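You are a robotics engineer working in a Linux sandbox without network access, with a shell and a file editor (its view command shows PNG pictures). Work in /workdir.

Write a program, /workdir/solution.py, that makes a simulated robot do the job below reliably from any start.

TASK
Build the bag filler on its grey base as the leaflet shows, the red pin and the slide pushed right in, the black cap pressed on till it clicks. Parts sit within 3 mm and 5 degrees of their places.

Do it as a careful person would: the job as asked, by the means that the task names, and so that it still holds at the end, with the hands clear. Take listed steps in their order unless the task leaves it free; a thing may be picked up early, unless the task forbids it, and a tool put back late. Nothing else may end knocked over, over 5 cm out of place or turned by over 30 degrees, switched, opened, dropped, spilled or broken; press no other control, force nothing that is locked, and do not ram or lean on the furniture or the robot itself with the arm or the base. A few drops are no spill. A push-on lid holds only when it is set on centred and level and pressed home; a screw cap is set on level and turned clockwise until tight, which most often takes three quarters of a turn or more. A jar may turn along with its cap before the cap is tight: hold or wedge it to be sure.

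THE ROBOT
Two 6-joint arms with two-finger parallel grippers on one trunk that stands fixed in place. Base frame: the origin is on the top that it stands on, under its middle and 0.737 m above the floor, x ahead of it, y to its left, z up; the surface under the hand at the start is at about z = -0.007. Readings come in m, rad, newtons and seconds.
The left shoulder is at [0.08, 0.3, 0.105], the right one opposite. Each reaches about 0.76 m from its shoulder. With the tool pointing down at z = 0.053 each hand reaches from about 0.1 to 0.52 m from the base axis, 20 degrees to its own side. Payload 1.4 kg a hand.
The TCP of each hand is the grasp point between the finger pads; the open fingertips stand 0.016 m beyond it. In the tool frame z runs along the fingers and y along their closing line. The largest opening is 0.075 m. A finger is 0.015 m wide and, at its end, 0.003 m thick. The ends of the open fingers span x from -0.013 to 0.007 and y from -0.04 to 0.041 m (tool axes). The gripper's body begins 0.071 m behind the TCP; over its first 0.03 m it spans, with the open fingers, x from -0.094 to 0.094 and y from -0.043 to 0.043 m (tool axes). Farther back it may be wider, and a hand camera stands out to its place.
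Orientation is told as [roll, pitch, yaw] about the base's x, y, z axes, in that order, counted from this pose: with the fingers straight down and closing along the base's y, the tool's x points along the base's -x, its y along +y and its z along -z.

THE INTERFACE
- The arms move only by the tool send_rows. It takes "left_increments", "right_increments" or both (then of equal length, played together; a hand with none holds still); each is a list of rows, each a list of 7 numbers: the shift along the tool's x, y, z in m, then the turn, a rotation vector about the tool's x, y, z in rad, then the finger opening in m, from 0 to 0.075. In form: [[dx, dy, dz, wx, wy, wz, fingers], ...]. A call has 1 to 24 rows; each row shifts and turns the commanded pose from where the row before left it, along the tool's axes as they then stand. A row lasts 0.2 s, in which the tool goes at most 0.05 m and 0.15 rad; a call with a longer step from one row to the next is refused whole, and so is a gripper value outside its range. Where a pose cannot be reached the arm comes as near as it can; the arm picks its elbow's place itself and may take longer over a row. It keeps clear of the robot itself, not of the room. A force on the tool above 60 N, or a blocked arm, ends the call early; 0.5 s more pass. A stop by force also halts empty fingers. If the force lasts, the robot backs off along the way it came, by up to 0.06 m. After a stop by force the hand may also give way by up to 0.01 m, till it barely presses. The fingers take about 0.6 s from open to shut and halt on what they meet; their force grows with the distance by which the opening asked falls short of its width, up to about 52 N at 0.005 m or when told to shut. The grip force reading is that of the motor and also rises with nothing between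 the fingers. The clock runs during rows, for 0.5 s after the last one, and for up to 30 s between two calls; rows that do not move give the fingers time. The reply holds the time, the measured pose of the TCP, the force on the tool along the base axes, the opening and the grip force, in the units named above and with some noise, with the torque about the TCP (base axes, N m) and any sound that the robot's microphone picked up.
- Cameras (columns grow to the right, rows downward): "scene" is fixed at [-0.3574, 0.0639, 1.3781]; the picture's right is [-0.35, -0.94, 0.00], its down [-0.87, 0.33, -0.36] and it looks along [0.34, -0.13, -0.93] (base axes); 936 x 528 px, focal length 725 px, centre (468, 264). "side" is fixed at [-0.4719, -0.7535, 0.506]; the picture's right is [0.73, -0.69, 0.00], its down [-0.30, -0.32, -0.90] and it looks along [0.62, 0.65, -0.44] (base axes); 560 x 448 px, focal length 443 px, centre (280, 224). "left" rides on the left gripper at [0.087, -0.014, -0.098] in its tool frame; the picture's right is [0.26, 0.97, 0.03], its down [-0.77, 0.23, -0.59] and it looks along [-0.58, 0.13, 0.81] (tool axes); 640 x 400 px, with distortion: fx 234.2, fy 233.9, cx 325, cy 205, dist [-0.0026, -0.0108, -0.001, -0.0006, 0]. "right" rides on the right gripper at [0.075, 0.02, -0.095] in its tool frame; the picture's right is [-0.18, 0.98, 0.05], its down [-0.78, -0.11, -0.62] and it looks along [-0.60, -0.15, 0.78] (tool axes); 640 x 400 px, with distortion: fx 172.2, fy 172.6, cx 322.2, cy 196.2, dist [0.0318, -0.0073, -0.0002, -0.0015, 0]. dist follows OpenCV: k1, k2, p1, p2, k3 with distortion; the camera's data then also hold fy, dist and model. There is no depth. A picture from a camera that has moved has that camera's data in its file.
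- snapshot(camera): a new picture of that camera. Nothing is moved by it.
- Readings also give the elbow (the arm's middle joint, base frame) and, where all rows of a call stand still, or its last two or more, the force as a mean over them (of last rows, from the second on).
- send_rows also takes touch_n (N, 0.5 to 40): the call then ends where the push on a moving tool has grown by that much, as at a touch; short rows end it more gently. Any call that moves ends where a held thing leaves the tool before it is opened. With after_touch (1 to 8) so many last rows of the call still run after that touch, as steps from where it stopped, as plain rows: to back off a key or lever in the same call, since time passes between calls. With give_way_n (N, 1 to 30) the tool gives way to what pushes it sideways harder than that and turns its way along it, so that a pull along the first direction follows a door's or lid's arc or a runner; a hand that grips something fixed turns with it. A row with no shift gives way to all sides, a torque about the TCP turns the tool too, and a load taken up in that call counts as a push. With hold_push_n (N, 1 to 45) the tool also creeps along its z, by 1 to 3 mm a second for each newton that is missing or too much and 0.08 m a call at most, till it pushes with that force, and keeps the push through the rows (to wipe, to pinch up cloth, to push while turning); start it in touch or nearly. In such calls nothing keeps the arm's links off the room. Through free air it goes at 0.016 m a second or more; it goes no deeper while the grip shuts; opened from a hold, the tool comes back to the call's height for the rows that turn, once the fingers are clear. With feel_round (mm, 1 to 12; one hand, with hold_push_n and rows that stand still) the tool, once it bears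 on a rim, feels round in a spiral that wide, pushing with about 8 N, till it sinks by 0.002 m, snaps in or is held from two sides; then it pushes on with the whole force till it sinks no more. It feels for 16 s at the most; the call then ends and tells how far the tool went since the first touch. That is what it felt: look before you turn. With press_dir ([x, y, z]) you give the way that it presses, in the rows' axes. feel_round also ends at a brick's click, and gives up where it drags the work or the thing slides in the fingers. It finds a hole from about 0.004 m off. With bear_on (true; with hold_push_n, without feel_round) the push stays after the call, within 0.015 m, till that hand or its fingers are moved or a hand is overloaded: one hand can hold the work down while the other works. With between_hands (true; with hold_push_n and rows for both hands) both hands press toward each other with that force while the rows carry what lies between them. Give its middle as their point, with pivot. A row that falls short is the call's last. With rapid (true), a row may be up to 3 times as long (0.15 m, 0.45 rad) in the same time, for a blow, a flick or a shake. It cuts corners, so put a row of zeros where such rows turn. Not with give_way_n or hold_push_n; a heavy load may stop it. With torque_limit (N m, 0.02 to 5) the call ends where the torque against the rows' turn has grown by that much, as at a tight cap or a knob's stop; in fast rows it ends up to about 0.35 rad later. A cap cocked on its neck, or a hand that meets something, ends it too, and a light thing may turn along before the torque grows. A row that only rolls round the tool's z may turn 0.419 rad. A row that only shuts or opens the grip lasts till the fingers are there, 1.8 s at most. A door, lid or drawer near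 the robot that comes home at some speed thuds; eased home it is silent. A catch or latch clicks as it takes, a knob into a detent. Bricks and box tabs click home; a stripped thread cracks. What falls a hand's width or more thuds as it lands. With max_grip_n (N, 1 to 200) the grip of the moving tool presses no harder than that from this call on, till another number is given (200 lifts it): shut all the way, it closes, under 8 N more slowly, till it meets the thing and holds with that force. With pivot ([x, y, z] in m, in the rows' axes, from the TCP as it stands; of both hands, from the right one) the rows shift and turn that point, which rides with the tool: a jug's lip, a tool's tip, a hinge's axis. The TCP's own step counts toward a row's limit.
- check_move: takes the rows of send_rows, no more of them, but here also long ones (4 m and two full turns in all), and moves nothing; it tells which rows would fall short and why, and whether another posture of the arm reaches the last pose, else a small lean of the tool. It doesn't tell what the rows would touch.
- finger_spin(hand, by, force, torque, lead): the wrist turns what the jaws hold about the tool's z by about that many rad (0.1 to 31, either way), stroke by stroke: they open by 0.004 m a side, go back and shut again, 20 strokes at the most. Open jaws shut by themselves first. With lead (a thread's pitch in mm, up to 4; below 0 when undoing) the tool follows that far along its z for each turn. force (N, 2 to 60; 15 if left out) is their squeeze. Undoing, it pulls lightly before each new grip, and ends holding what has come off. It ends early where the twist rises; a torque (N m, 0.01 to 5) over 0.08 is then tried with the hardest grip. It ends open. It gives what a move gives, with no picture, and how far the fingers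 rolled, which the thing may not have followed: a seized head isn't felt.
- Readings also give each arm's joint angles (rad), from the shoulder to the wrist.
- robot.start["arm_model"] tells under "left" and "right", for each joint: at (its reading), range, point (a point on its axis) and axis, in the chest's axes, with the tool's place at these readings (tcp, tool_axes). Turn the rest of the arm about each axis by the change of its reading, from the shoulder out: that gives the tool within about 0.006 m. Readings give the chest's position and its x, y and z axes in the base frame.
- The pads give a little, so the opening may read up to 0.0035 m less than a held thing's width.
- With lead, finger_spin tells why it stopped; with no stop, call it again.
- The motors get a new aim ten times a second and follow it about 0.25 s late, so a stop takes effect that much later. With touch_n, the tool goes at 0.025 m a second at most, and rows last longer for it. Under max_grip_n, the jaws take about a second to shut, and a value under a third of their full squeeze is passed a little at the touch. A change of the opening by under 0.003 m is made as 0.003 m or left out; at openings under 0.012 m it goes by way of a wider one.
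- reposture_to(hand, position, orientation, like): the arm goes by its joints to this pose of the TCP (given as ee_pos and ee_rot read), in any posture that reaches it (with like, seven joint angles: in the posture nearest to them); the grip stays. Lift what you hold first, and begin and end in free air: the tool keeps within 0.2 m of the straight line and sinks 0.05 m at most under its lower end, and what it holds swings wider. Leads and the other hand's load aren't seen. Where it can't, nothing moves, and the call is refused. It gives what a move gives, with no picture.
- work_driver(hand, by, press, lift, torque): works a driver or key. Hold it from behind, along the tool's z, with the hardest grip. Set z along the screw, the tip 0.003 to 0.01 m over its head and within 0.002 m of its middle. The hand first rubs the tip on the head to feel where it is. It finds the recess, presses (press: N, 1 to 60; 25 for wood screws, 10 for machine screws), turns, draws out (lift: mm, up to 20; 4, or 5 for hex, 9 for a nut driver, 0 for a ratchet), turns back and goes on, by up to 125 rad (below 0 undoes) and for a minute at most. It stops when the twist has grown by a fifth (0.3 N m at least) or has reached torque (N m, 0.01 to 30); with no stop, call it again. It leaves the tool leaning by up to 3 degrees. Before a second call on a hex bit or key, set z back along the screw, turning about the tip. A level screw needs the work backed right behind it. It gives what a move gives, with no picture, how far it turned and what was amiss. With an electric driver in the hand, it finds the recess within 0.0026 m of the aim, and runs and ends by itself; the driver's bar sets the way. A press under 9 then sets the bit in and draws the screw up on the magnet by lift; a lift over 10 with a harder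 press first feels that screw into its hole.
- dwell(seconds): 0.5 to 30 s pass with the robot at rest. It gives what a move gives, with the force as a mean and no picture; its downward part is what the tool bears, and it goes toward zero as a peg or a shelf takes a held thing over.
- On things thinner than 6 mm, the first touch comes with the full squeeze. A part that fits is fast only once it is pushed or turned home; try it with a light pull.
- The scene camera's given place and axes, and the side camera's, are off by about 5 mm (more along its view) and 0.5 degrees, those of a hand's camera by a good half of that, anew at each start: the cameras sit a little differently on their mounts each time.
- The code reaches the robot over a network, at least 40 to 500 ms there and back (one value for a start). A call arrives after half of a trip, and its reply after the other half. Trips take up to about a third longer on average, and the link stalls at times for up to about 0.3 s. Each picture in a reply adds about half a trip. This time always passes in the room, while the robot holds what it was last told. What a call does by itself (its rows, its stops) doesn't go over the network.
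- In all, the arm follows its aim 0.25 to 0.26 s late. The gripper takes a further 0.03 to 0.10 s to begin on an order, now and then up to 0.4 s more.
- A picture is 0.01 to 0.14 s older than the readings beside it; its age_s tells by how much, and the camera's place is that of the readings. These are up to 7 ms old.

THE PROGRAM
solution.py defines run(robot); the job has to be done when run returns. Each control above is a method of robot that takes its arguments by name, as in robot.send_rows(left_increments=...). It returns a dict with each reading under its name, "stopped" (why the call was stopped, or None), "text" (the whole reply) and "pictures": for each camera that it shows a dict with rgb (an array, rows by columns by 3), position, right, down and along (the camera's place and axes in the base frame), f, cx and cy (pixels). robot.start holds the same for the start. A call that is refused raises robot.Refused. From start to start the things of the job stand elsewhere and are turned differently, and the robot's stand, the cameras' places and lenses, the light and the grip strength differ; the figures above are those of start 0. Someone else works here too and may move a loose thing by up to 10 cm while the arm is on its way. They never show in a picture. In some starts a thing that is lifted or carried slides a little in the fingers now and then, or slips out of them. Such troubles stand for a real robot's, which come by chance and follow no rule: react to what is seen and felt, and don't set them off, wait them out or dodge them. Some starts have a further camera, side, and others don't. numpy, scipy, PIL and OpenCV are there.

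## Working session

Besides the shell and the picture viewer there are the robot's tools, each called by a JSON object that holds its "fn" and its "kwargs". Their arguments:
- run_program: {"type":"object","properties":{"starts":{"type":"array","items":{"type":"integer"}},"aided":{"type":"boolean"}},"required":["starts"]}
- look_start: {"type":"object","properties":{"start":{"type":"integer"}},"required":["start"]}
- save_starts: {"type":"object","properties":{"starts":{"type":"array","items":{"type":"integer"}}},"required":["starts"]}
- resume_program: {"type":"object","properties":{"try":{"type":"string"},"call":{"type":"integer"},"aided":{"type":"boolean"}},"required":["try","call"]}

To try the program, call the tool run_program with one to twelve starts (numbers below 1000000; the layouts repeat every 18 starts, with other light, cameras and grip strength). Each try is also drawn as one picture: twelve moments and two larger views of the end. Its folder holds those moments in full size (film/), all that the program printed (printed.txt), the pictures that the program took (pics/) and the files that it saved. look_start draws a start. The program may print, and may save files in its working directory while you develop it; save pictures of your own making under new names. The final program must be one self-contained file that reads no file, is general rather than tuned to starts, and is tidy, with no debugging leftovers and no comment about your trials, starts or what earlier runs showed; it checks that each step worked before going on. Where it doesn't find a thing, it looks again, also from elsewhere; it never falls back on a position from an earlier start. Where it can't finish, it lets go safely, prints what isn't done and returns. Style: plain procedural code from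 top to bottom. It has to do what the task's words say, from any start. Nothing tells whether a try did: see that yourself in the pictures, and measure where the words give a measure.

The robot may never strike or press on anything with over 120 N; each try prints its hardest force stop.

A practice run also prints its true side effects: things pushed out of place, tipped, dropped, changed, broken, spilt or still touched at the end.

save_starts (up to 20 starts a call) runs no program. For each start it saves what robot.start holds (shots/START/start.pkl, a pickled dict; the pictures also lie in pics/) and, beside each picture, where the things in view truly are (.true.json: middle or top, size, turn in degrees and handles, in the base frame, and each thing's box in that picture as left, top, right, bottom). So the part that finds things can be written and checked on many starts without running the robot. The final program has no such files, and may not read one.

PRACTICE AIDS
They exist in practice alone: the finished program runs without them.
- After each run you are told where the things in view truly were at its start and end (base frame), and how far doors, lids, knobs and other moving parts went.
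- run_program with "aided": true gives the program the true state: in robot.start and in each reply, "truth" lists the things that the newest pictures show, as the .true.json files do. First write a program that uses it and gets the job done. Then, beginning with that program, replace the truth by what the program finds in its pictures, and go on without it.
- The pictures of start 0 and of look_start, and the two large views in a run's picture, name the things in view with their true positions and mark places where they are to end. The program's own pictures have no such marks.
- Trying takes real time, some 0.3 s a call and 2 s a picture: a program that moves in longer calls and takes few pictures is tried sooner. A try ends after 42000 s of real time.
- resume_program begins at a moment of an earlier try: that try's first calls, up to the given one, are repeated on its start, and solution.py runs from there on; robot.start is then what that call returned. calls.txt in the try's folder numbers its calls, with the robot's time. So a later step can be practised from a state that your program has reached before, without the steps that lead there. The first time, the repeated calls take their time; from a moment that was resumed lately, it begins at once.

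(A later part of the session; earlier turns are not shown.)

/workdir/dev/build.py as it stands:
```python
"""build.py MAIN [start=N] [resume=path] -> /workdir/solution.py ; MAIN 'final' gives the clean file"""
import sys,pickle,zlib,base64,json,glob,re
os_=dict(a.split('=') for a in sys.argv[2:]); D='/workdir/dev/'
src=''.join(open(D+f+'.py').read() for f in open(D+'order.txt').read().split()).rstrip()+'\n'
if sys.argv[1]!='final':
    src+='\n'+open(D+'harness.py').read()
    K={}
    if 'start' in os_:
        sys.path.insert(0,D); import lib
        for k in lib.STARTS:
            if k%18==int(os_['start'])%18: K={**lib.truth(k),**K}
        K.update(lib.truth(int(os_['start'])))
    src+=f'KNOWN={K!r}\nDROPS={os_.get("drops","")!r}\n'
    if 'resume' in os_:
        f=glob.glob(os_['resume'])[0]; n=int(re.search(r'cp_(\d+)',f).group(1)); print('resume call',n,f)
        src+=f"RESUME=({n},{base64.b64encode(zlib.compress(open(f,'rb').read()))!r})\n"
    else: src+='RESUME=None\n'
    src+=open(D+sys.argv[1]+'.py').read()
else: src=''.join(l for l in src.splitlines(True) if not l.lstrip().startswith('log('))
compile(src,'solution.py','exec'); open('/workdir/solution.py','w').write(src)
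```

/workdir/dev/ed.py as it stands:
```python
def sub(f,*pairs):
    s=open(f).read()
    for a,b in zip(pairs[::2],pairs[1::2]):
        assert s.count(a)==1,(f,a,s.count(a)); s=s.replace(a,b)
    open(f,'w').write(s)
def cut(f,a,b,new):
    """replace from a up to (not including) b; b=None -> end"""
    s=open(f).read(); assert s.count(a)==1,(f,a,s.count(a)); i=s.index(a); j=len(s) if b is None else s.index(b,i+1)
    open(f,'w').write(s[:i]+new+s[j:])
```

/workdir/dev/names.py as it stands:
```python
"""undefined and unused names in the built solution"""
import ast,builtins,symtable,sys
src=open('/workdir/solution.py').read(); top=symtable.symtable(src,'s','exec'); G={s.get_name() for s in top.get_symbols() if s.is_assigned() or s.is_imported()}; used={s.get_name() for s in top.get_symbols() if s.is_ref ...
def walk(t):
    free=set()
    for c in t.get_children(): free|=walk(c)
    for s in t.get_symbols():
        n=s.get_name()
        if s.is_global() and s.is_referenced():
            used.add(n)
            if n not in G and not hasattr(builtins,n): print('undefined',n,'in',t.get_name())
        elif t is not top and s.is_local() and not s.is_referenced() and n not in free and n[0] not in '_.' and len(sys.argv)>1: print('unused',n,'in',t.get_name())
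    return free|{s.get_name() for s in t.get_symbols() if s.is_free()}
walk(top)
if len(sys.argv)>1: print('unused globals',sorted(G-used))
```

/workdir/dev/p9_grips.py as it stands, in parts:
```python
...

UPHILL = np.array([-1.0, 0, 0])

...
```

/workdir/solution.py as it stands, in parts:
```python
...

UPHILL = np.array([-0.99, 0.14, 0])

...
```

{"fn": "resume_program", "kwargs": {"try": "061_start435", "call": 405, "aided": true}}

```text
start 435: the program ran to its end; ended at 1098 s after 130 calls; force stops 0; side effects: none; picture: runs/062_start435/film.png
truly, at the start (base frame, m): filler base middle [0.336, 0.051, 0.026], turned -99.0 degrees; spill dish middle [0.475, 0.08, 0.006], turned 85.0 degrees; filler column middle [0.385, 0.192, 0.08], turned -10.0 degrees; red locking pin middle [0.343, 0.396, 0.02], turned -99.0 degrees; filler head middle [0.404, 0.304, 0.036], turned -107.0 degrees; bag spout middle [0.215, -0.066, 0.023], turned -173.0 degrees; portion slide middle [0.31, -0.226, 0.017], turned 154.0 degrees; slide cover middle [0.109, 0.057, 0.007], turned -90.0 degrees; cracker hopper middle [0.543, -0.255, 0.038], turned 113.0 degrees; hopper lid middle [0.452, -0.117, 0.01], turned -101.0 degrees; column cap middle [0.261, 0.393, 0.003], turned -97.0 degrees; filler parts board middle [0.43, 0.312, 0.011], turned -99.0 degrees; insulating bar middle [0.288, -0.4, 0.002], turned 5.0 degrees; black arm grip middle [0.443, -0.461, 0.004], turned -127.0 degrees; jaw cover middle [0.192, -0.468, 0.001], turned -21.0 degrees; brass terminal nut middle [0.243, -0.569, 0.002], turned -61.0 degrees
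truly, at the end (base frame, m): filler base middle [0.336, 0.051, 0.026], turned -99.0 degrees; spill dish middle [0.292, 0.038, 0.018], turned -98.0 degrees; filler column middle [0.379, 0.099, 0.092], turned -99.0 degrees; red locking pin middle [0.374, 0.1, 0.029], turned -100.0 degrees; filler head middle [0.344, 0.058, 0.124], turned -99.0 degrees; bag spout middle [0.291, 0.038, 0.092], turned -137.0 degrees; portion slide middle [0.373, 0.024, 0.145], turned -99.0 degrees; slide cover middle [0.366, 0.025, 0.157], turned -99.0 degrees; cracker hopper middle [0.366, 0.024, 0.194], turned 144.0 degrees; hopper lid middle [0.365, 0.024, 0.243], turned -82.0 degrees; column cap middle [0.379, 0.098, 0.175], turned -106.0 degrees
the bag filler is built
```

```bash
cd /workdir/dev; python3 build.py m6 resume='../runs/061_start443/cp_*_cover.pkl'
```

```text
resume call 413 ../runs/061_start443/cp_0413_cover.pkl
```

{"fn": "resume_program", "kwargs": {"try": "061_start443", "call": 413, "aided": true}}

```text
start 443: the program ran to its end; ended at 1288 s after 135 calls; force stops 0; side effects: none; picture: runs/063_start443/film.png
truly, at the start (base frame, m): filler base middle [0.291, -0.073, 0.022], turned 86.0 degrees; spill dish middle [0.445, -0.011, 0.002], turned -96.0 degrees; filler column middle [0.136, 0.129, 0.008], turned -148.0 degrees; red locking pin middle [0.236, 0.289, 0.016], turned -91.0 degrees; filler head middle [0.479, 0.421, 0.021], turned -108.0 degrees; bag spout middle [0.433, -0.311, 0.019], turned -109.0 degrees; portion slide middle [0.258, -0.374, 0.013], turned -98.0 degrees; slide cover middle [0.155, -0.203, 0.003], turned -107.0 degrees; cracker hopper middle [0.575, -0.302, 0.034], turned -92.0 degrees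; hopper lid middle [0.44, -0.194, 0.006], turned -75.0 degrees; column cap middle [0.069, 0.166, -0.001], turned -155.0 degrees; filler parts board middle [0.334, 0.218, 0.007], turned -91.0 degrees; insulating bar middle [0.329, -0.51, -0.002], turned 2.0 degrees; black arm grip middle [0.539, -0.552, 0.001], turned -126.0 degrees; jaw cover middle [0.351, -0.592, -0.003], turned 13.0 degrees; filler leaflet middle [0.615, 0.023, 0.125], turned -90.0 degrees
truly, at the end (base frame, m): filler base middle [0.291, -0.073, 0.022], turned 86.0 degrees; spill dish middle [0.334, -0.056, 0.014], turned -93.0 degrees; filler column middle [0.251, -0.124, 0.088], turned -94.0 degrees; red locking pin middle [0.257, -0.126, 0.026], turned -83.0 degrees; filler head middle [0.283, -0.08, 0.121], turned 86.0 degrees; bag spout middle [0.333, -0.056, 0.089], turned -113.0 degrees; portion slide middle [0.251, -0.048, 0.141], turned 86.0 degrees; slide cover middle [0.257, -0.049, 0.153], turned -94.0 degrees; cracker hopper middle [0.257, -0.049, 0.19], turned -24.0 degrees; hopper lid middle [0.257, -0.048, 0.239], turned -35.0 degrees; column cap middle [0.252, -0.123, 0.171], turned 170.0 degrees
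the bag filler is built
```

```bash
cd /workdir/dev; export OMP_NUM_THREADS=1 OPENBLAS_NUM_THREADS=1; python3 stack.py '062*' '063*' | head -2; for d in ../runs/06[23]*; do for p in cover hopper lid; do echo -n "$p "; sed -n "/] $p \(left\|right\) cost/,/== checkpoint/p" $d/log.txt | grep "push \|uphil\|relax\|let go" | tail -5 | head -4| sed 's/^\[[0-9]*\] *//; s/\] .*/]/' | tr '\n' ' '; echo; done; done
```

```text
062_start435 cover [ 0.7 -1.3] hop-cov [ 0.0  0.0] moved [ 1.1 -0.8] lid-hop [ 0.2 -1.0] lid [ 1.8 -2.1] 2.9 [ 1 -1  1 -1] 2 2
063_start443 cover [ 1.3  0.6] hop-cov [ 0.0  0.0] moved [ 0.1 -1.0] lid-hop [ 1.0  0.1] lid [ 2.3  0.7] 2.4 [-1  1 -1  1] 1 1
cover push  [0.8 -0.3 1.0 0.5 -0.1 0.3] uphil [-1.7 0.2 1.4 0.4 0.3 0.4] relax [-1.8 0.8 1.0 0.5 0.2 0.5] let go True [-1.3 0.7 -0.2 0.7 0.5 -0.9] 
hopper push  [0.7 0.7 0.6 0.2 0.4 0.3] uphil [-0.7 0.0 1.2 -0.1 0.4 0.1] relax [-0.5 -1.1 0.6 -0.1 0.2 -0.0] let go True [-0.2 -0.9 1.1 -1.0 0.3 -0.4] 
lid push  [1.5 0.6 0.0 0.3 0.2 0.1] uphil [-2.0 -1.4 1.2 -0.1 0.6 0.3] relax [-1.1 -1.4 0.1 -0.4 0.3 0.1] let go True [-0.7 -0.7 0.2 0.3 0.2 -0.2] 
cover push  [0.3 0.9 -0.4 0.0 -0.1 0.2] uphil [-1.4 1.5 0.4 0.1 0.2 -0.2] relax [-0.9 1.8 0.2 0.1 -0.1 -0.2] let go True [-0.2 0.6 0.2 -0.1 0.0 -0.0] 
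hopper push  [-1.1 0.0 0.8 -0.0 -0.1 0.2] uphil [-2.9 0.0 0.6 -0.1 0.1 0.2] relax [-2.8 0.1 0.4 -0.2 -0.0 0.1] let go True [-0.6 0.4 0.6 0.4 0.1 0.4] 
lid push  [-0.3 -0.3 -0.5 -0.4 -0.0 0.0] uphil [-1.7 -1.2 -0.4 -0.4 0.3 -0.2] relax [-1.3 -0.9 -0.5 -0.3 0.5 -0.1] let go True [-0.8 -0.6 -0.1 0.1 -0.1 -0.3] 
```

```bash
cd /workdir/dev; cat > t.py <<'EOF'
from ed import sub
sub('p9_grips.py','UPHILL = np.array([-1.0, 0, 0])','UPHILL = np.array([-0.99, 0.14, 0])')
EOF
python3 t.py; python3 build.py final; python3 names.py; mkdir -p bak18; cp p*.py bak18/; cp ../solution.py bak18/final.py; md5sum ../solution.py; diff bak17/final.py ../solution.py; grep -n "open(\|pickle\|truth\|log(\|TODO\|debug" ../solution.py | grep -v "np.log" ; python3 -m pyflakes ../solution.py 2>&1 | head -3
```

```text
f807f5303c3a57fbf31ad6b94789b3cc  ../solution.py
1204c1204
< UPHILL = np.array([-0.96, 0.27, 0])
---
> UPHILL = np.array([-0.99, 0.14, 0])
1227,1228c1227,1228
<     makes the work lean, so a part with much play is aimed a little uphill."""
<     aims = np.outer(shorts, np.negative(push[1])) + uphill * UPHILL
---
>     makes the work lean, so a part high up is eased uphill through its play, with that force."""
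>     aims = np.outer(shorts, np.negative(push[1]))
1232c1232
<             "push": np.array(push[1], float), "force": push[2], "shorts": shift(aims * MM)}
---
>             "push": np.array(push[1], float), "force": push[2], "shorts": shift(aims * MM), "uphill": uphill * UPHILL}
1255,1257c1255,1258
<     "cover": place("head", (75.3, 0, 54.2), 10.3, 2, [grips((0, 0, 17.5), heading, 47.2, 48) for heading in range(0, 180, 20)]),
<     "hopper": place("cover", (0, 0, 5.1), 17, 24, [grips((46.6, 0, 76), 0, 3, 56)], lean=3, reach=20, uphill=0.7),
<     "lid": place("hopper", (0, 0, 77.7), 6.3, 24, [grips((0, 0, 22), 90, 20, 48)], lean=2, reach=43, uphill=1.1),
---
>     "cover": place("head", (75.3, 0, 54.2), 10.3, 2, [grips((0, 0, 17.5), heading, 47.2, 48) for heading in range(0, 180, 20)],
>                    uphill=1.6),
>     "hopper": place("cover", (0, 0, 5.1), 17, 24, [grips((46.6, 0, 76), 0, 3, 56)], lean=3, reach=20, uphill=1.6),
>     "lid": place("hopper", (0, 0, 77.7), 6.3, 24, [grips((0, 0, 22), 90, 20, 48)], lean=2, reach=43, uphill=1.0),
2057,2058c2058,2064
<     exert(world, hand, [where(world, hand)] * 6, 0.6 * down, point, FADING[2:] / 2)
<     return level - gained + depth < min(8 * MM, 0.6 * depth)
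---
>     level -= gained
>     inside = level + depth < min(8 * MM, 0.6 * depth)
>     uphill = where(world, "base")[:3, :3] @ part["uphill"] * inside
>     if uphill.any():
>         exert(world, hand, poses((level, 0, 0), (level, 0, 0), 8), 0.3 * down + uphill * rising, point, 0.8)
>     exert(world, hand, [where(world, hand)] * 6, 0.6 * down + 0.5 * uphill, point, FADING[2:] / 2)
>     return inside
2286c2292
<     part = PARTS[name]
---
>     part, views = PARTS[name], []
2288,2289c2294
<     leeway = 1.0 if part["force"] else 0.85
<     for hands in (HANDS, ["left"], ["right"]):
---
>     for hands, leeway in ((HANDS, 1.0 if part["force"] else 0.5), (["left"], 0.6), (["right"], 0.85)):
2291c2296,2297
<         if inspect(world, name, [side_view(world, name, hands)], slack) and misfit(world, name) < leeway:
---
>         views.append(side_view(world, name, hands))
>         if inspect(world, name, views, slack) and misfit(world, name) < leeway:
python3.13: No module named pyflakes
```

{"fn": "run_program", "kwargs": {"starts": [444,445,446,447,448,449,450,451,452]}}

```text
start 444: the program ran to its end; ended at 1098 s after 501 calls; force stops 0; side effects: none; picture: runs/064_start444/film.png
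truly, at the start (base frame, m): filler base middle [0.31, 0.108, 0.024], turned -83.0 degrees; spill dish middle [0.126, -0.007, 0.004], turned -95.0 degrees; filler column middle [0.436, 0.44, 0.086], turned 95.0 degrees; red locking pin middle [0.268, 0.435, 0.018], turned -91.0 degrees; filler head middle [0.325, 0.379, 0.034], turned -108.0 degrees; bag spout middle [0.321, -0.107, 0.021], turned 75.0 degrees; portion slide middle [0.14, -0.167, 0.015], turned -126.0 degrees; slide cover middle [0.456, 0.108, 0.005], turned 2.0 degrees; cracker hopper middle [0.529, -0.219, 0.036], turned 81.0 degrees; hopper lid middle [0.452, -0.089, 0.008], turned -100.0 degrees; column cap middle [0.176, 0.187, 0.001], turned 59.0 degrees; filler parts board middle [0.366, 0.364, 0.009], turned -91.0 degrees; insulating bar middle [0.297, -0.36, 0.0], turned -5.0 degrees; black arm grip middle [0.435, -0.467, 0.002], turned -36.0 degrees; jaw cover middle [0.255, -0.43, -0.001], turned -15.0 degrees; brass terminal nut middle [0.302, -0.501, 0.0], turned -116.0 degrees
truly, at the end (base frame, m): filler base middle [0.31, 0.108, 0.024], turned -83.0 degrees; spill dish middle [0.27, 0.084, 0.016], turned -84.0 degrees; filler column middle [0.339, 0.166, 0.09], turned 97.0 degrees; red locking pin middle [0.332, 0.166, 0.028], turned -87.0 degrees; filler head middle [0.316, 0.116, 0.123], turned -83.0 degrees; bag spout middle [0.271, 0.082, 0.09], turned 127.0 degrees; portion slide middle [0.354, 0.091, 0.143], turned -84.0 degrees; slide cover middle [0.347, 0.09, 0.155], turned -84.0 degrees; cracker hopper middle [0.347, 0.09, 0.192], turned 118.0 degrees; hopper lid middle [0.347, 0.09, 0.241], turned -121.0 degrees; column cap middle [0.338, 0.165, 0.173], turned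 36.0 degrees
the bag filler is built

start 445: the program ran to its end; ended at 1019 s after 488 calls; force stops 0; side effects: none; picture: runs/064_start445/film.png
truly, at the start (base frame, m): filler base middle [0.335, 0.063, 0.027], turned -99.0 degrees; spill dish middle [0.175, 0.0, 0.007], turned -167.0 degrees; filler column middle [0.521, 0.19, 0.089], turned 78.0 degrees; red locking pin middle [0.316, 0.369, 0.021], turned -96.0 degrees; filler head middle [0.454, 0.512, 0.026], turned -158.0 degrees; bag spout middle [0.111, 0.087, 0.024], turned 155.0 degrees; portion slide middle [0.228, -0.16, 0.018], turned -170.0 degrees; slide cover middle [0.47, 0.022, 0.008], turned 65.0 degrees; cracker hopper middle [0.387, -0.236, 0.039], turned 92.0 degrees; hopper lid middle [0.373, -0.097, 0.011], turned -100.0 degrees; column cap middle [0.196, 0.222, 0.004], turned -77.0 degrees; filler parts board middle [0.407, 0.289, 0.012], turned -96.0 degrees; insulating bar middle [0.277, -0.377, 0.003], turned -6.0 degrees; black arm grip middle [0.436, -0.506, 0.006], turned -115.0 degrees; jaw cover middle [0.252, -0.456, 0.003], turned -9.0 degrees; brass terminal nut middle [0.136, -0.486, 0.004], turned -90.0 degrees
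truly, at the end (base frame, m): filler base middle [0.335, 0.063, 0.027], turned -99.0 degrees; spill dish middle [0.29, 0.049, 0.019], turned 81.0 degrees; filler column middle [0.379, 0.111, 0.093], turned 81.0 degrees; red locking pin middle [0.373, 0.113, 0.031], turned -103.0 degrees; filler head middle [0.344, 0.069, 0.126], turned -99.0 degrees; bag spout middle [0.291, 0.049, 0.095], turned -141.0 degrees; portion slide middle [0.372, 0.035, 0.147], turned -100.0 degrees; slide cover middle [0.367, 0.036, 0.159], turned -99.0 degrees; cracker hopper middle [0.368, 0.036, 0.196], turned 126.0 degrees; hopper lid middle [0.368, 0.036, 0.245], turned -78.0 degrees; column cap middle [0.378, 0.11, 0.176], turned -101.0 degrees
the bag filler is built

start 446: the program ran to its end; ended at 1063 s after 490 calls; force stops 0; side effects: none; picture: runs/064_start446/film.png
truly, at the start (base frame, m): filler base middle [0.319, 0.174, 0.024], turned -99.0 degrees; spill dish middle [0.232, -0.017, 0.004], turned -124.0 degrees; filler column middle [0.457, 0.6, 0.078], turned 94.0 degrees; red locking pin middle [0.278, 0.478, 0.018], turned -94.0 degrees; filler head middle [0.435, 0.421, 0.034], turned 46.0 degrees; bag spout middle [0.151, 0.05, 0.021], turned 90.0 degrees; portion slide middle [0.159, -0.189, 0.015], turned 82.0 degrees; slide cover middle [0.465, 0.177, 0.005], turned -98.0 degrees; cracker hopper middle [0.415, -0.219, 0.036], turned -62.0 degrees; hopper lid middle [0.366, -0.077, 0.008], turned -100.0 degrees; column cap middle [0.171, 0.423, 0.001], turned -8.0 degrees; insulating bar middle [0.256, -0.329, 0.0], turned -8.0 degrees; black arm grip middle [0.455, -0.434, 0.003], turned -112.0 degrees; brass terminal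 nut middle [0.265, -0.473, 0.001], turned -73.0 degrees; jaw cover middle [0.21, -0.413, 0.0], turned 17.0 degrees; filler parts board middle [0.372, 0.401, 0.009], turned -94.0 degrees
truly, at the end (base frame, m): filler base middle [0.319, 0.174, 0.024], turned -99.0 degrees; spill dish middle [0.274, 0.161, 0.016], turned -98.0 degrees; filler column middle [0.362, 0.223, 0.09], turned 81.0 degrees; red locking pin middle [0.356, 0.224, 0.028], turned -102.0 degrees; filler head middle [0.327, 0.181, 0.123], turned -99.0 degrees; bag spout middle [0.274, 0.161, 0.091], turned 157.0 degrees; portion slide middle [0.356, 0.146, 0.144], turned -99.0 degrees; slide cover middle [0.35, 0.148, 0.156], turned -100.0 degrees; cracker hopper middle [0.35, 0.148, 0.193], turned -12.0 degrees; hopper lid middle [0.35, 0.148, 0.242], turned -64.0 degrees; column cap middle [0.362, 0.222, 0.173], turned -110.0 degrees
the bag filler is built

start 447: the program ran to its end; ended at 1352 s after 640 calls; force stops 0; side effects: none; picture: runs/064_start447/film.png
truly, at the start (base frame, m): filler base middle [0.304, 0.033, 0.025], turned -173.0 degrees; spill dish middle [0.46, 0.066, 0.005], turned -84.0 degrees; filler column middle [0.558, 0.34, 0.079], turned -141.0 degrees; red locking pin middle [0.165, 0.334, 0.019], turned -74.0 degrees; filler head middle [0.271, 0.296, 0.035], turned -88.0 degrees; bag spout middle [0.34, -0.089, 0.022], turned 28.0 degrees; portion slide middle [0.332, -0.286, 0.016], turned -173.0 degrees; slide cover middle [0.157, -0.129, 0.006], turned -168.0 degrees; cracker hopper middle [0.585, -0.199, 0.037], turned -168.0 degrees; hopper lid middle [0.467, -0.097, 0.009], turned -77.0 degrees; column cap middle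 [0.089, 0.14, 0.002], turned -2.0 degrees; insulating bar middle [0.373, -0.394, 0.001], turned 41.0 degrees; filler parts board middle [0.279, 0.293, 0.01], turned -74.0 degrees; black arm grip middle [0.556, -0.372, 0.004], turned -40.0 degrees; jaw cover middle [0.411, -0.479, 0.0], turned 12.0 degrees; brass terminal nut middle [0.453, -0.547, 0.002], turned -119.0 degrees
truly, at the end (base frame, m): filler base middle [0.304, 0.033, 0.025], turned -173.0 degrees; spill dish middle [0.278, 0.073, 0.017], turned 7.0 degrees; filler column middle [0.363, 0.005, 0.091], turned -173.0 degrees; red locking pin middle [0.362, 0.011, 0.029], turned -172.0 degrees; filler head middle [0.313, 0.027, 0.124], turned -173.0 degrees; bag spout middle [0.279, 0.071, 0.092], turned 4.0 degrees; portion slide middle [0.288, -0.011, 0.144], turned -173.0 degrees; slide cover middle [0.288, -0.005, 0.156], turned -173.0 degrees; cracker hopper middle [0.288, -0.005, 0.193], turned -131.0 degrees; hopper lid middle [0.287, -0.006, 0.242], turned -53.0 degrees; column cap middle [0.362, 0.005, 0.174], turned -69.0 degrees
the bag filler is built

start 448: the program ran to its end; ended at 1225 s after 579 calls; force stops 0; side effects: none; picture: runs/064_start448/film.png
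truly, at the start (base frame, m): filler base middle [0.328, 0.112, 0.026], turned -100.0 degrees; spill dish middle [0.161, 0.004, 0.006], turned 35.0 degrees; filler column middle [0.384, 0.537, 0.08], turned -139.0 degrees; red locking pin middle [0.316, 0.431, 0.02], turned -94.0 degrees; filler head middle [0.393, 0.345, 0.036], turned -100.0 degrees; bag spout middle [0.28, -0.079, 0.023], turned 8.0 degrees; portion slide middle [0.283, -0.199, 0.017], turned 3.0 degrees; slide cover middle [0.471, 0.05, 0.007], turned -38.0 degrees; cracker hopper middle [0.499, -0.245, 0.038], turned -24.0 degrees; hopper lid middle [0.439, -0.105, 0.01], turned -87.0 degrees; column cap middle [0.17, 0.247, 0.003], turned -33.0 degrees; filler parts board middle [0.41, 0.354, 0.011], turned -94.0 degrees; black arm grip middle [0.429, -0.39, 0.005], turned -112.0 degrees; insulating bar middle [0.279, -0.32, 0.002], turned -36.0 degrees; jaw cover middle [0.286, -0.422, 0.002], turned -15.0 degrees; brass terminal nut middle [0.301, -0.516, 0.003], turned -58.0 degrees
truly, at the end (base frame, m): filler base middle [0.332, 0.112, 0.026], turned -101.0 degrees; spill dish middle [0.286, 0.101, 0.018], turned -101.0 degrees; filler column middle [0.377, 0.159, 0.092], turned -101.0 degrees; red locking pin middle [0.371, 0.16, 0.03], turned -102.0 degrees; filler head middle [0.34, 0.119, 0.125], turned -101.0 degrees; bag spout middle [0.287, 0.101, 0.093], turned 57.0 degrees; portion slide middle [0.368, 0.083, 0.145], turned -101.0 degrees; slide cover middle [0.362, 0.085, 0.157], turned -101.0 degrees; cracker hopper middle [0.361, 0.084, 0.194], turned 26.0 degrees; hopper lid middle [0.362, 0.084, 0.243], turned -113.0 degrees; column cap middle [0.376, 0.158, 0.175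], turned -45.0 degrees
the bag filler is built

start 449: the program ran to its end; ended at 1434 s after 656 calls; force stops 0; side effects: none; picture: runs/064_start449/film.png
truly, at the start (base frame, m): filler base middle [0.32, 0.232, 0.024], turned -85.0 degrees; spill dish middle [0.13, 0.15, 0.004], turned 82.0 degrees; filler column middle [0.365, 0.39, 0.086], turned -146.0 degrees; red locking pin middle [0.256, 0.557, 0.018], turned -88.0 degrees; filler head middle [0.415, 0.595, 0.032], turned 101.0 degrees; bag spout middle [0.358, -0.031, 0.021], turned 23.0 degrees; portion slide middle [0.127, -0.011, 0.015], turned 140.0 degrees; slide cover middle [0.464, 0.232, 0.005], turned 15.0 degrees; cracker hopper middle [0.545, -0.065, 0.036], turned 164.0 degrees; hopper lid middle [0.455, 0.096, 0.008], turned -106.0 degrees; column cap middle [0.145, 0.41, 0.001], turned 69.0 degrees; jaw cover middle [0.341, -0.3, -0.001], turned 1.0 degrees; insulating bar middle [0.343, -0.214, 0.0], turned -7.0 degrees; black arm grip middle [0.511, -0.254, 0.002], turned -63.0 degrees; brass terminal nut middle [0.33, -0.407, 0.0], turned -78.0 degrees; brass terminal nut middle [0.234, -0.379, 0.0], turned -123.0 degrees
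truly, at the end (base frame, m): filler base middle [0.32, 0.232, 0.024], turned -85.0 degrees; spill dish middle [0.279, 0.207, 0.016], turned 95.0 degrees; filler column middle [0.35, 0.29, 0.09], turned -85.0 degrees; red locking pin middle [0.344, 0.289, 0.027], turned -84.0 degrees; filler head middle [0.326, 0.241, 0.123], turned -85.0 degrees; bag spout middle [0.28, 0.208, 0.091], turned 74.0 degrees; portion slide middle [0.363, 0.214, 0.143], turned -85.0 degrees; slide cover middle [0.357, 0.215, 0.155], turned -85.0 degrees; cracker hopper middle [0.358, 0.214, 0.192], turned 163.0 degrees; hopper lid middle [0.358, 0.214, 0.241], turned -146.0 degrees; column cap middle [0.35, 0.289, 0.173], turned -44.0 degrees
the head has slipped out of the fingers
the hopper has slipped out of the fingers
the bag filler is built

start 450: the program ran to its end; ended at 1192 s after 540 calls; force stops 0; side effects: none; picture: runs/064_start450/film.png
truly, at the start (base frame, m): filler base middle [0.242, -0.124, 0.023], turned 76.0 degrees; spill dish middle [0.046, -0.147, 0.003], turned 15.0 degrees; filler column middle [0.049, 0.138, 0.077], turned -128.0 degrees; red locking pin middle [0.223, 0.253, 0.017], turned -96.0 degrees; filler head middle [0.339, 0.193, 0.033], turned 24.0 degrees; bag spout middle [-0.031, -0.45, 0.02], turned -32.0 degrees; portion slide middle [0.215, -0.292, 0.014], turned -145.0 degrees; slide cover middle [0.392, -0.024, 0.004], turned 1.0 degrees; cracker hopper middle [0.276, -0.45, 0.035], turned -26.0 degrees; hopper lid middle [0.335, -0.289, 0.007], turned -90.0 degrees; column cap middle [0.194, 0.131, 0.008], turned 12.0 degrees; filler parts board middle [0.313, 0.173, 0.008], turned -96.0 degrees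; filler leaflet middle [0.541, -0.133, 0.126], turned -95.0 degrees; insulating bar middle [0.206, -0.556, -0.001], turned -3.0 degrees; black arm grip middle [0.372, -0.63, 0.001], turned -97.0 degrees; jaw cover middle [0.187, -0.627, -0.002], turned -6.0 degrees
truly, at the end (base frame, m): filler base middle [0.242, -0.124, 0.023], turned 76.0 degrees; spill dish middle [0.288, -0.115, 0.015], turned 76.0 degrees; filler column middle [0.195, -0.168, 0.089], turned 76.0 degrees; red locking pin middle [0.2, -0.17, 0.027], turned 64.0 degrees; filler head middle [0.233, -0.13, 0.122], turned 76.0 degrees; bag spout middle [0.288, -0.114, 0.09], turned 105.0 degrees; portion slide middle [0.207, -0.092, 0.142], turned 76.0 degrees; slide cover middle [0.213, -0.095, 0.154], turned 76.0 degrees; cracker hopper middle [0.213, -0.094, 0.191], turned 64.0 degrees; hopper lid middle [0.214, -0.094, 0.24], turned -44.0 degrees; column cap middle [0.195, -0.167, 0.172], turned -16.0 degrees
the head has slipped out of the fingers
the head has slipped out of the fingers
the bag filler is built

start 451: the program ran to its end; ended at 1228 s after 594 calls; force stops 0; side effects: none; picture: runs/064_start451/film.png
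truly, at the start (base frame, m): filler base middle [0.248, 0.185, 0.021], turned -81.0 degrees; spill dish middle [0.39, 0.224, 0.001], turned -98.0 degrees; filler column middle [0.325, 0.657, 0.075], turned -163.0 degrees; red locking pin middle [0.153, 0.521, 0.015], turned -85.0 degrees; filler head middle [0.255, 0.429, 0.031], turned -120.0 degrees; bag spout middle [0.041, 0.107, 0.018], turned 58.0 degrees; portion slide middle [0.275, -0.023, 0.012], turned 12.0 degrees; slide cover middle [0.381, -0.039, 0.002], turned 176.0 degrees; cracker hopper middle [0.531, -0.109, 0.033], turned 123.0 degrees; hopper lid middle [0.417, 0.073, 0.005], turned -93.0 degrees; column cap middle [0.137, 0.401, 0.006], turned 10.0 degrees; jaw cover middle [0.36, -0.311, -0.004], turned 10.0 degrees; brass terminal nut middle [0.371, -0.362, -0.002], turned -82.0 degrees; insulating bar middle [0.389, -0.219, -0.003], turned 11.0 degrees; filler leaflet middle [0.567, 0.268, 0.124], turned -80.0 degrees; black arm grip middle [0.561, -0.245, 0.0], turned -81.0 degrees
truly, at the end (base frame, m): filler base middle [0.248, 0.185, 0.021], turned -81.0 degrees; spill dish middle [0.209, 0.159, 0.013], turned 99.0 degrees; filler column middle [0.274, 0.245, 0.087], turned 99.0 degrees; red locking pin middle [0.268, 0.243, 0.025], turned -78.0 degrees; filler head middle [0.254, 0.194, 0.12], turned -81.0 degrees; bag spout middle [0.21, 0.159, 0.088], turned 142.0 degrees; portion slide middle [0.293, 0.17, 0.14], turned -81.0 degrees; slide cover middle [0.287, 0.17, 0.152], turned -81.0 degrees; cracker hopper middle [0.288, 0.17, 0.189], turned 158.0 degrees; hopper lid middle [0.288, 0.168, 0.238], turned -159.0 degrees; column cap middle [0.274, 0.244, 0.17], turned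 -99.0 degrees
the bag filler is built

start 452: the program ran to its end; ended at 1197 s after 524 calls; force stops 0; side effects: none; picture: runs/064_start452/film.png
truly, at the start (base frame, m): filler base middle [0.338, 0.083, 0.026], turned -102.0 degrees; spill dish middle [0.314, -0.229, 0.006], turned 61.0 degrees; filler column middle [0.5, 0.419, 0.088], turned 123.0 degrees; red locking pin middle [0.373, 0.423, 0.02], turned -102.0 degrees; filler head middle [0.38, 0.279, 0.03], turned 170.0 degrees; bag spout middle [0.168, -0.041, 0.023], turned -120.0 degrees; portion slide middle [0.159, -0.163, 0.017], turned -170.0 degrees; slide cover middle [0.459, -0.024, 0.007], turned -105.0 degrees; cracker hopper middle [0.461, -0.285, 0.038], turned -136.0 degrees; hopper lid middle [0.352, -0.077, 0.01], turned -124.0 degrees; column cap middle [0.201, 0.366, 0.003], turned 27.0 degrees; filler parts board middle [0.455, 0.334, 0.011], turned -102.0 degrees; insulating bar middle [0.234, -0.374, 0.002], turned -20.0 degrees; black arm grip middle [0.446, -0.493, 0.004], turned -60.0 degrees; jaw cover middle [0.221, -0.436, 0.001], turned -24.0 degrees; brass terminal nut middle [0.173, -0.485, 0.002], turned -66.0 degrees
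truly, at the end (base frame, m): filler base middle [0.338, 0.083, 0.026], turned -102.0 degrees; spill dish middle [0.292, 0.072, 0.018], turned 78.0 degrees; filler column middle [0.383, 0.129, 0.092], turned 78.0 degrees; red locking pin middle [0.377, 0.131, 0.029], turned -102.0 degrees; filler head middle [0.347, 0.09, 0.125], turned -102.0 degrees; bag spout middle [0.294, 0.072, 0.093], turned -46.0 degrees; portion slide middle [0.374, 0.054, 0.145], turned -102.0 degrees; slide cover middle [0.369, 0.056, 0.157], turned -102.0 degrees; cracker hopper middle [0.369, 0.055, 0.194], turned -104.0 degrees; hopper lid middle [0.369, 0.055, 0.243], turned -137.0 degrees; column cap middle [0.383, 0.129, 0.175], turned -45.0 degrees
the bag filler is built
```

```bash
cd /workdir/dev; export OMP_NUM_THREADS=1 OPENBLAS_NUM_THREADS=1; cat > ends18.txt <<'EOF'
444 310 108 24 -83|270 84 16|339 166 90|332 166 28|316 116 123|271 82 90|354 91 143|347 90 155|347 90 192|347 90 241|338 165 173
445 335 63 27 -99|290 49 19|379 111 93|373 113 31|344 69 126|291 49 95|372 35 147|367 36 159|368 36 196|368 36 245|378 110 176
446 319 174 24 -99|274 161 16|362 223 90|356 224 28|327 181 123|274 161 91|356 146 144|350 148 156|350 148 193|350 148 242|362 222 173
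447 304 33 25 -173|278 73 17|363 5 91|362 11 29|313 27 124|279 71 92|288 -11 144|288 -5 156|288 -5 193|287 -6 242|362 5 174
448 332 112 26 -101|286 101 18|377 159 92|371 160 30|340 119 125|287 101 93|368 83 145|362 85 157|361 84 194|362 84 243|376 158 175
449 320 232 24 -85|279 207 16|350 290 90|344 289 27|326 241 123|280 208 91|363 214 143|357 215 155|358 214 192|358 214 241|350 289 173
450 242 -124 23 76|288 -115 15|195 -168 89|200 -170 27|233 -130 122|288 -114 90|207 -92 142|213 -95 154|213 -94 191|214 -94 240|195 -167 172
451 248 185 21 -81|209 159 13|274 245 87|268 243 25|254 194 120|210 159 88|293 170 140|287 170 152|288 170 189|288 168 238|274 244 170
452 338 83 26 -102|292 72 18|383 129 92|377 131 29|347 90 125|294 72 93|374 54 145|369 56 157|369 55 194|369 55 243|383 129 175
EOF
python3 - <<'EOF'
import re
s=open('ends.py').read()
m=re.search(r"R='''(.*?)'''",s,re.S); open('ends17.txt','w').write(m.group(1)+'\n')
open('ends.py','w').write(s.replace(m.group(0),"R=open(sys.argv[1]).read().strip()"))
EOF
python3 ends.py ends18.txt
```

```text
444 on its host: pin 1.9   from the base: cover 2.3
445 on its host: slide 1.7   from the base: hopper 2.4
446 on its host: pin 2.0   from the base: pin 2.0
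447 on its host: pin 1.9   from the base: lid 2.2
448 on its host: pin 1.7   from the base: hopper 2.0
449 on its host: pin 2.0   from the base: pin 2.0
450 on its host: slide 1.8   from the base: slide 2.3
451 on its host: pin 2.1   from the base: lid 3.4
452 on its host: pin 2.6   from the base: pin 2.6
column [0.3 0.1 0.4] [0.5 0.5 0.0]
cap [1.2 -0.2 0.4] [0.5 0.3 0.0]
head [0.7 0.2 0.4] [0.5 0.4 0.0]
slide [1.5 -0.2 -0.2] [0.5 0.4 0.4]
cover [0.6 0.3 -0.6] [0.7 0.6 0.4]
hopper [1.1 0.6 0.3] [0.6 1.1 0.4]
lid [1.4 0.7 -0.4] [0.7 1.0 0.4]
```

{"fn": "run_program", "kwargs": {"starts": [453,454,455,456,457,458,459,460,461]}}

```text
start 453: the program ran to its end; ended at 1062 s after 496 calls; force stops 0; side effects: none; picture: runs/065_start453/film.png
truly, at the start (base frame, m): filler base middle [0.336, 0.051, 0.026], turned -99.0 degrees; spill dish middle [0.475, 0.08, 0.006], turned 85.0 degrees; filler column middle [0.385, 0.192, 0.08], turned -10.0 degrees; red locking pin middle [0.343, 0.396, 0.02], turned -99.0 degrees; filler head middle [0.404, 0.304, 0.036], turned -107.0 degrees; bag spout middle [0.215, -0.066, 0.023], turned -173.0 degrees; portion slide middle [0.31, -0.226, 0.017], turned 154.0 degrees; slide cover middle [0.109, 0.057, 0.007], turned -90.0 degrees; cracker hopper middle [0.543, -0.255, 0.038], turned 113.0 degrees; hopper lid middle [0.452, -0.117, 0.01], turned -101.0 degrees; column cap middle [0.261, 0.393, 0.003], turned -97.0 degrees; filler parts board middle [0.43, 0.312, 0.011], turned -99.0 degrees; insulating bar middle [0.288, -0.4, 0.002], turned 5.0 degrees; black arm grip middle [0.443, -0.461, 0.004], turned -127.0 degrees; jaw cover middle [0.192, -0.468, 0.001], turned -21.0 degrees;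 brass terminal nut middle [0.243, -0.569, 0.002], turned -61.0 degrees
truly, at the end (base frame, m): filler base middle [0.336, 0.051, 0.026], turned -99.0 degrees; spill dish middle [0.291, 0.038, 0.018], turned -98.0 degrees; filler column middle [0.379, 0.099, 0.092], turned -99.0 degrees; red locking pin middle [0.374, 0.101, 0.029], turned -100.0 degrees; filler head middle [0.344, 0.058, 0.125], turned -99.0 degrees; bag spout middle [0.291, 0.038, 0.093], turned -120.0 degrees; portion slide middle [0.372, 0.024, 0.145], turned -100.0 degrees; slide cover middle [0.367, 0.025, 0.157], turned -100.0 degrees; cracker hopper middle [0.367, 0.025, 0.194], turned 142.0 degrees; hopper lid middle [0.367, 0.025, 0.243], turned -80.0 degrees; column cap middle [0.379, 0.099, 0.175], turned -165.0 degrees
the bag filler is built

start 454: the program ran to its end; ended at 1186 s after 528 calls; force stops 0; side effects: none; picture: runs/065_start454/film.png
truly, at the start (base frame, m): filler base middle [0.343, 0.332, 0.023], turned -95.0 degrees; spill dish middle [0.158, 0.262, 0.003], turned -97.0 degrees; filler column middle [0.338, 0.743, 0.077], turned -55.0 degrees; red locking pin middle [0.286, 0.655, 0.017], turned -91.0 degrees; filler head middle [0.427, 0.531, 0.033], turned 44.0 degrees; bag spout middle [0.176, 0.396, 0.02], turned -47.0 degrees; portion slide middle [0.309, 0.11, 0.014], turned 142.0 degrees; slide cover middle [0.488, 0.355, 0.004], turned 81.0 degrees; cracker hopper middle [0.488, 0.011, 0.035], turned -134.0 degrees; hopper lid middle [0.454, 0.126, 0.007], turned 113.0 degrees; column cap middle [0.083, 0.604, 0.0], turned -71.0 degrees; brass terminal nut middle [0.335, -0.242, -0.001], turned -136.0 degrees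; heating element middle [0.426, -0.397, 0.015], turned -74.0 degrees; element board middle [0.426, -0.397, 0.005], turned -74.0 degrees; jaw cover middle [0.365, -0.172, -0.002], turned -8.0 degrees; brass terminal nut middle [0.241, -0.298, -0.001], turned -81.0 degrees
truly, at the end (base frame, m): filler base middle [0.343, 0.332, 0.023], turned -95.0 degrees; spill dish middle [0.298, 0.315, 0.015], turned -95.0 degrees; filler column middle [0.382, 0.383, 0.089], turned -95.0 degrees; red locking pin middle [0.376, 0.384, 0.026], turned -98.0 degrees; filler head middle [0.35, 0.339, 0.121], turned -95.0 degrees; bag spout middle [0.299, 0.315, 0.089], turned -127.0 degrees; portion slide middle [0.382, 0.307, 0.142], turned -95.0 degrees; slide cover middle [0.376, 0.308, 0.154], turned 85.0 degrees; cracker hopper middle [0.376, 0.307, 0.191], turned -90.0 degrees; hopper lid middle [0.376, 0.307, 0.24], turned 139.0 degrees; column cap middle [0.382, 0.382, 0.172], turned -166.0 degrees
the bag filler is built

start 455: the program ran to its end; ended at 1084 s after 467 calls; force stops 0; side effects: none; picture: runs/065_start455/film.png
truly, at the start (base frame, m): filler base middle [0.258, -0.026, 0.024], turned 82.0 degrees; spill dish middle [0.408, -0.134, 0.004], turned -85.0 degrees; filler column middle [0.564, 0.217, 0.078], turned 73.0 degrees; red locking pin middle [0.282, 0.289, 0.018], turned -96.0 degrees; filler head middle [0.365, 0.205, 0.034], turned -105.0 degrees; bag spout middle [0.056, -0.105, 0.021], turned 149.0 degrees; portion slide middle [0.216, -0.406, 0.015], turned -178.0 degrees; slide cover middle [0.214, -0.194, 0.005], turned 38.0 degrees; cracker hopper middle [0.429, -0.407, 0.036], turned -154.0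 degrees; hopper lid middle [0.385, -0.265, 0.008], turned 29.0 degrees; column cap middle [0.115, 0.15, 0.001], turned -169.0 degrees; filler parts board middle [0.373, 0.21, 0.009], turned -96.0 degrees; insulating bar middle [0.25, -0.508, 0.0], turned -7.0 degrees; black arm grip middle [0.47, -0.55, 0.002], turned -101.0 degrees; filler leaflet middle [0.611, -0.075, 0.126], turned -96.0 degrees; jaw cover middle [0.213, -0.553, -0.001], turned -9.0 degrees
truly, at the end (base frame, m): filler base middle [0.258, -0.025, 0.024], turned 82.0 degrees; spill dish middle [0.302, -0.011, 0.016], turned -98.0 degrees; filler column middle [0.216, -0.074, 0.09], turned 82.0 degrees; red locking pin middle [0.222, -0.076, 0.027], turned 79.0 degrees; filler head middle [0.25, -0.032, 0.122], turned 82.0 degrees; bag spout middle [0.302, -0.012, 0.09], turned -115.0 degrees; portion slide middle [0.22, 0.002, 0.143], turned 82.0 degrees; slide cover middle [0.227, 0.0, 0.155], turned 82.0 degrees; cracker hopper middle [0.227, 0.002, 0.192], turned -75.0 degrees; hopper lid middle [0.228, 0.003, 0.241], turned 96.0 degrees; column cap middle [0.217, -0.074, 0.173], turned -174.0 degrees
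the bag filler is built

start 456: the simulator could not run this start; take another

start 457: the program ran to its end; ended at 960 s after 472 calls; force stops 0; side effects: none; picture: runs/065_start457/film.png
truly, at the start (base frame, m): filler base middle [0.29, 0.255, 0.029], turned -93.0 degrees; spill dish middle [0.453, 0.231, 0.009], turned -81.0 degrees; filler column middle [0.415, 0.33, 0.083], turned 42.0 degrees; red locking pin middle [0.19, 0.657, 0.023], turned -101.0 degrees; filler head middle [0.365, 0.606, 0.038], turned -8.0 degrees; bag spout middle [0.161, 0.183, 0.026], turned 15.0 degrees; portion slide middle [0.183, -0.08, 0.02], turned -148.0 degrees; slide cover middle [0.12, 0.059, 0.01], turned -25.0 degrees; cracker hopper middle [0.347, -0.118, 0.041], turned -96.0 degrees; hopper lid middle [0.338, 0.086, 0.013], turned -31.0 degrees; column cap middle [0.155, 0.494, 0.014], turned -1.0 degrees; black arm grip middle [0.448, -0.224, 0.007], turned -63.0 degrees; brass terminal nut middle [0.295, -0.327, 0.005], turned -96.0 degrees; jaw cover middle [0.262, -0.267, 0.004], turned -6.0 degrees; insulating bar middle [0.275, -0.207, 0.005], turned -14.0 degrees; heating element middle [0.353, -0.472, 0.021], turned -113.0 degrees
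truly, at the end (base frame, m): filler base middle [0.29, 0.255, 0.029], turned -93.0 degrees; spill dish middle [0.247, 0.238, 0.021], turned -93.0 degrees; filler column middle [0.328, 0.307, 0.095], turned 87.0 degrees; red locking pin middle [0.322, 0.309, 0.032], turned -96.0 degrees; filler head middle [0.298, 0.263, 0.128], turned -93.0 degrees; bag spout middle [0.248, 0.237, 0.096], turned 43.0 degrees; portion slide middle [0.331, 0.232, 0.148], turned -93.0 degrees; slide cover middle [0.325, 0.232, 0.16], turned 87.0 degrees; cracker hopper middle [0.326, 0.232, 0.197], turned -54.0 degrees; hopper lid middle [0.326, 0.232, 0.246], turned -19.0 degrees; column cap middle [0.328, 0.307, 0.178], turned -79.0 degrees
the bag filler is built

start 458: the program ran to its end; ended at 1093 s after 485 calls; force stops 0; side effects: none; picture: runs/065_start458/film.png
truly, at the start (base frame, m): filler base middle [0.274, -0.122, 0.02], turned -107.0 degrees; spill dish middle [0.423, -0.228, 0.0], turned -105.0 degrees; filler column middle [0.45, -0.041, 0.074], turned 58.0 degrees; red locking pin middle [0.318, 0.24, 0.014], turned -110.0 degrees; filler head middle [0.35, 0.144, 0.03], turned -120.0 degrees; bag spout middle [0.083, -0.097, 0.017], turned 107.0 degrees; portion slide middle [0.123, -0.485, 0.011], turned -126.0 degrees; slide cover middle [0.192, -0.343, 0.001], turned -151.0 degrees; cracker hopper middle [0.336, -0.52, 0.032], turned 55.0 degrees; hopper lid middle [0.378, -0.378, 0.004], turned 156.0 degrees; column cap middle [0.149, 0.153, -0.003], turned -60.0 degrees; filler parts board middle [0.388, 0.141, 0.005], turned -110.0 degrees; filler leaflet middle [0.601, -0.193, 0.123], turned -98.0 degrees; insulating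 bar middle [0.208, -0.6, -0.004], turned -9.0 degrees; black arm grip middle [0.415, -0.687, -0.001], turned -53.0 degrees; jaw cover middle [0.171, -0.664, -0.004], turned 0.0 degrees
truly, at the end (base frame, m): filler base middle [0.291, -0.119, 0.02], turned -108.0 degrees; spill dish middle [0.244, -0.124, 0.012], turned -108.0 degrees; filler column middle [0.34, -0.078, 0.086], turned 72.0 degrees; red locking pin middle [0.335, -0.076, 0.024], turned -111.0 degrees; filler head middle [0.299, -0.113, 0.119], turned -108.0 degrees; bag spout middle [0.243, -0.124, 0.087], turned 28.0 degrees; portion slide middle [0.323, -0.152, 0.139], turned -108.0 degrees; slide cover middle [0.316, -0.149, 0.151], turned 73.0 degrees; cracker hopper middle [0.316, -0.149, 0.188], turned 124.0 degrees; hopper lid middle [0.315, -0.15, 0.237], turned -163.0 degrees; column cap middle [0.34, -0.078, 0.169], turned -64.0 degrees
the bag filler is built

start 459: the program ran to its end; ended at 1352 s after 561 calls; force stops 0; side effects: none; picture: runs/065_start459/film.png
truly, at the start (base frame, m): filler base middle [0.245, 0.31, 0.023], turned -91.0 degrees; spill dish middle [0.191, 0.123, 0.003], turned -74.0 degrees; filler column middle [0.312, 0.617, 0.085], turned -105.0 degrees; red locking pin middle [0.166, 0.627, 0.017], turned -95.0 degrees; filler head middle [0.289, 0.447, 0.033], turned 72.0 degrees; bag spout middle [0.075, 0.124, 0.02], turned 120.0 degrees; portion slide middle [0.174, 0.016, 0.014], turned -90.0 degrees; slide cover middle [0.381, 0.373, 0.004], turned -179.0 degrees; cracker hopper middle [0.405, -0.044, 0.035], turned -154.0 degrees; hopper lid middle [0.372, 0.16, 0.007], turned 68.0 degrees; column cap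 middle [0.068, 0.511, 0.0], turned -91.0 degrees; black arm grip middle [0.402, -0.205, 0.001], turned -91.0 degrees; filler leaflet middle [0.537, 0.387, 0.125], turned -88.0 degrees; heating element middle [0.387, -0.423, 0.015], turned -98.0 degrees; element board middle [0.387, -0.423, 0.005], turned -98.0 degrees; brass terminal nut middle [0.268, -0.265, -0.001], turned -134.0 degrees
truly, at the end (base frame, m): filler base middle [0.244, 0.311, 0.023], turned -91.0 degrees; spill dish middle [0.203, 0.292, 0.015], turned 89.0 degrees; filler column middle [0.28, 0.365, 0.089], turned -91.0 degrees; red locking pin middle [0.274, 0.366, 0.026], turned -94.0 degrees; filler head middle [0.251, 0.318, 0.121], turned -91.0 degrees; bag spout middle [0.202, 0.29, 0.089], turned -166.0 degrees; portion slide middle [0.286, 0.288, 0.142], turned -91.0 degrees; slide cover middle [0.279, 0.289, 0.154], turned -91.0 degrees; cracker hopper middle [0.28, 0.289, 0.191], turned -125.0 degrees; hopper lid middle [0.279, 0.288, 0.24], turned 68.0 degrees; column cap middle [0.279, 0.364, 0.172], turned 164.0 degrees
the bag filler is built

start 460: the program ran to its end; ended at 1031 s after 518 calls; force stops 0; side effects: none; picture: runs/065_start460/film.png
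truly, at the start (base frame, m): filler base middle [0.32, 0.288, 0.026], turned -96.0 degrees; spill dish middle [0.456, 0.297, 0.006], turned -88.0 degrees; filler column middle [0.49, 0.605, 0.088], turned 106.0 degrees; red locking pin middle [0.287, 0.628, 0.02], turned -106.0 degrees; filler head middle [0.386, 0.476, 0.036], turned 71.0 degrees; bag spout middle [0.133, 0.199, 0.023], turned 104.0 degrees; portion slide middle [0.134, 0.062, 0.017], turned 9.0 degrees; slide cover middle [0.327, 0.028, 0.007], turned 51.0 degrees; cracker hopper middle [0.43, -0.094, 0.038], turned -71.0 degrees; hopper lid middle [0.443, 0.06, 0.01], turned -174.0 degrees; column cap middle [0.136, 0.474, 0.003], turned 160.0 degrees; black arm grip middle [0.502, -0.252, 0.004], turned -65.0 degrees; brass terminal nut middle [0.265, -0.303, 0.002], turned -104.0 degrees; heating element middle [0.375, -0.442, 0.018], turned -99.0 degrees; jaw cover middle [0.267, -0.254, 0.001], turned -1.0 degrees; element board middle [0.375, -0.442, 0.008], turned -99.0 degrees
truly, at the end (base frame, m): filler base middle [0.32, 0.286, 0.026], turned -97.0 degrees; spill dish middle [0.276, 0.27, 0.018], turned 83.0 degrees; filler column middle [0.362, 0.335, 0.092], turned 83.0 degrees; red locking pin middle [0.356, 0.337, 0.029], turned -100.0 degrees; filler head middle [0.328, 0.293, 0.124], turned -97.0 degrees; bag spout middle [0.276, 0.272, 0.093], turned 125.0 degrees; portion slide middle [0.359, 0.26, 0.145], turned -97.0 degrees; slide cover middle [0.353, 0.261, 0.157], turned 83.0 degrees; cracker hopper middle [0.354, 0.26, 0.194], turned -30.0 degrees; hopper lid middle [0.354, 0.26, 0.243], turned -151.0 degrees; column cap middle [0.362, 0.335, 0.175], turned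 64.0 degrees
the bag filler is built

start 461: the program ran to its end; ended at 842 s after 350 calls; force stops 0; side effects: none; picture: runs/065_start461/film.png
truly, at the start (base frame, m): filler base middle [0.291, -0.073, 0.022], turned 86.0 degrees; spill dish middle [0.445, -0.011, 0.002], turned -96.0 degrees; filler column middle [0.116, 0.111, 0.006], turned -50.0 degrees; red locking pin middle [0.236, 0.289, 0.016], turned -91.0 degrees; filler head middle [0.488, 0.419, 0.021], turned -109.0 degrees; bag spout middle [0.433, -0.311, 0.019], turned -109.0 degrees; portion slide middle [0.258, -0.374, 0.013], turned -98.0 degrees; slide cover middle [0.155, -0.203, 0.003], turned -107.0 degrees; cracker hopper middle [0.575, -0.302, 0.034], turned -92.0 degrees; hopper lid middle [0.44, -0.194, 0.006], turned -75.0 degrees; column cap middle [0.052, 0.182, -0.001], turned -149.0 degrees; filler parts board middle [0.334, 0.218, 0.007], turned -91.0 degrees; insulating bar middle [0.329, -0.51, -0.002], turned 2.0 degrees; black arm grip middle [0.539, -0.552, 0.001], turned -126.0 degrees; jaw cover middle [0.351, -0.592, -0.003], turned 13.0 degrees; filler leaflet middle [0.615, 0.023, 0.125], turned -90.0 degrees
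truly, at the end (base frame, m): filler base middle [0.29, -0.073, 0.022], turned 85.0 degrees; spill dish middle [0.333, -0.057, 0.014], turned -95.0 degrees; filler column middle [0.251, -0.124, 0.088], turned 85.0 degrees; red locking pin middle [0.257, -0.125, 0.026], turned 74.0 degrees; filler head middle [0.283, -0.08, 0.121], turned 85.0 degrees; bag spout middle [0.433, -0.311, 0.019], turned -109.0 degrees; portion slide middle [0.258, -0.374, 0.013], turned -98.0 degrees; slide cover middle [0.155, -0.203, 0.003], turned -107.0 degrees; cracker hopper middle [0.575, -0.302, 0.034], turned -92.0 degrees; hopper lid middle [0.44, -0.194, 0.006], turned -75.0 degrees; column cap middle [0.052, 0.182, -0.001], turned -149.0 degrees
not in place: cap, spout, slide, cover, hopper, lid
```

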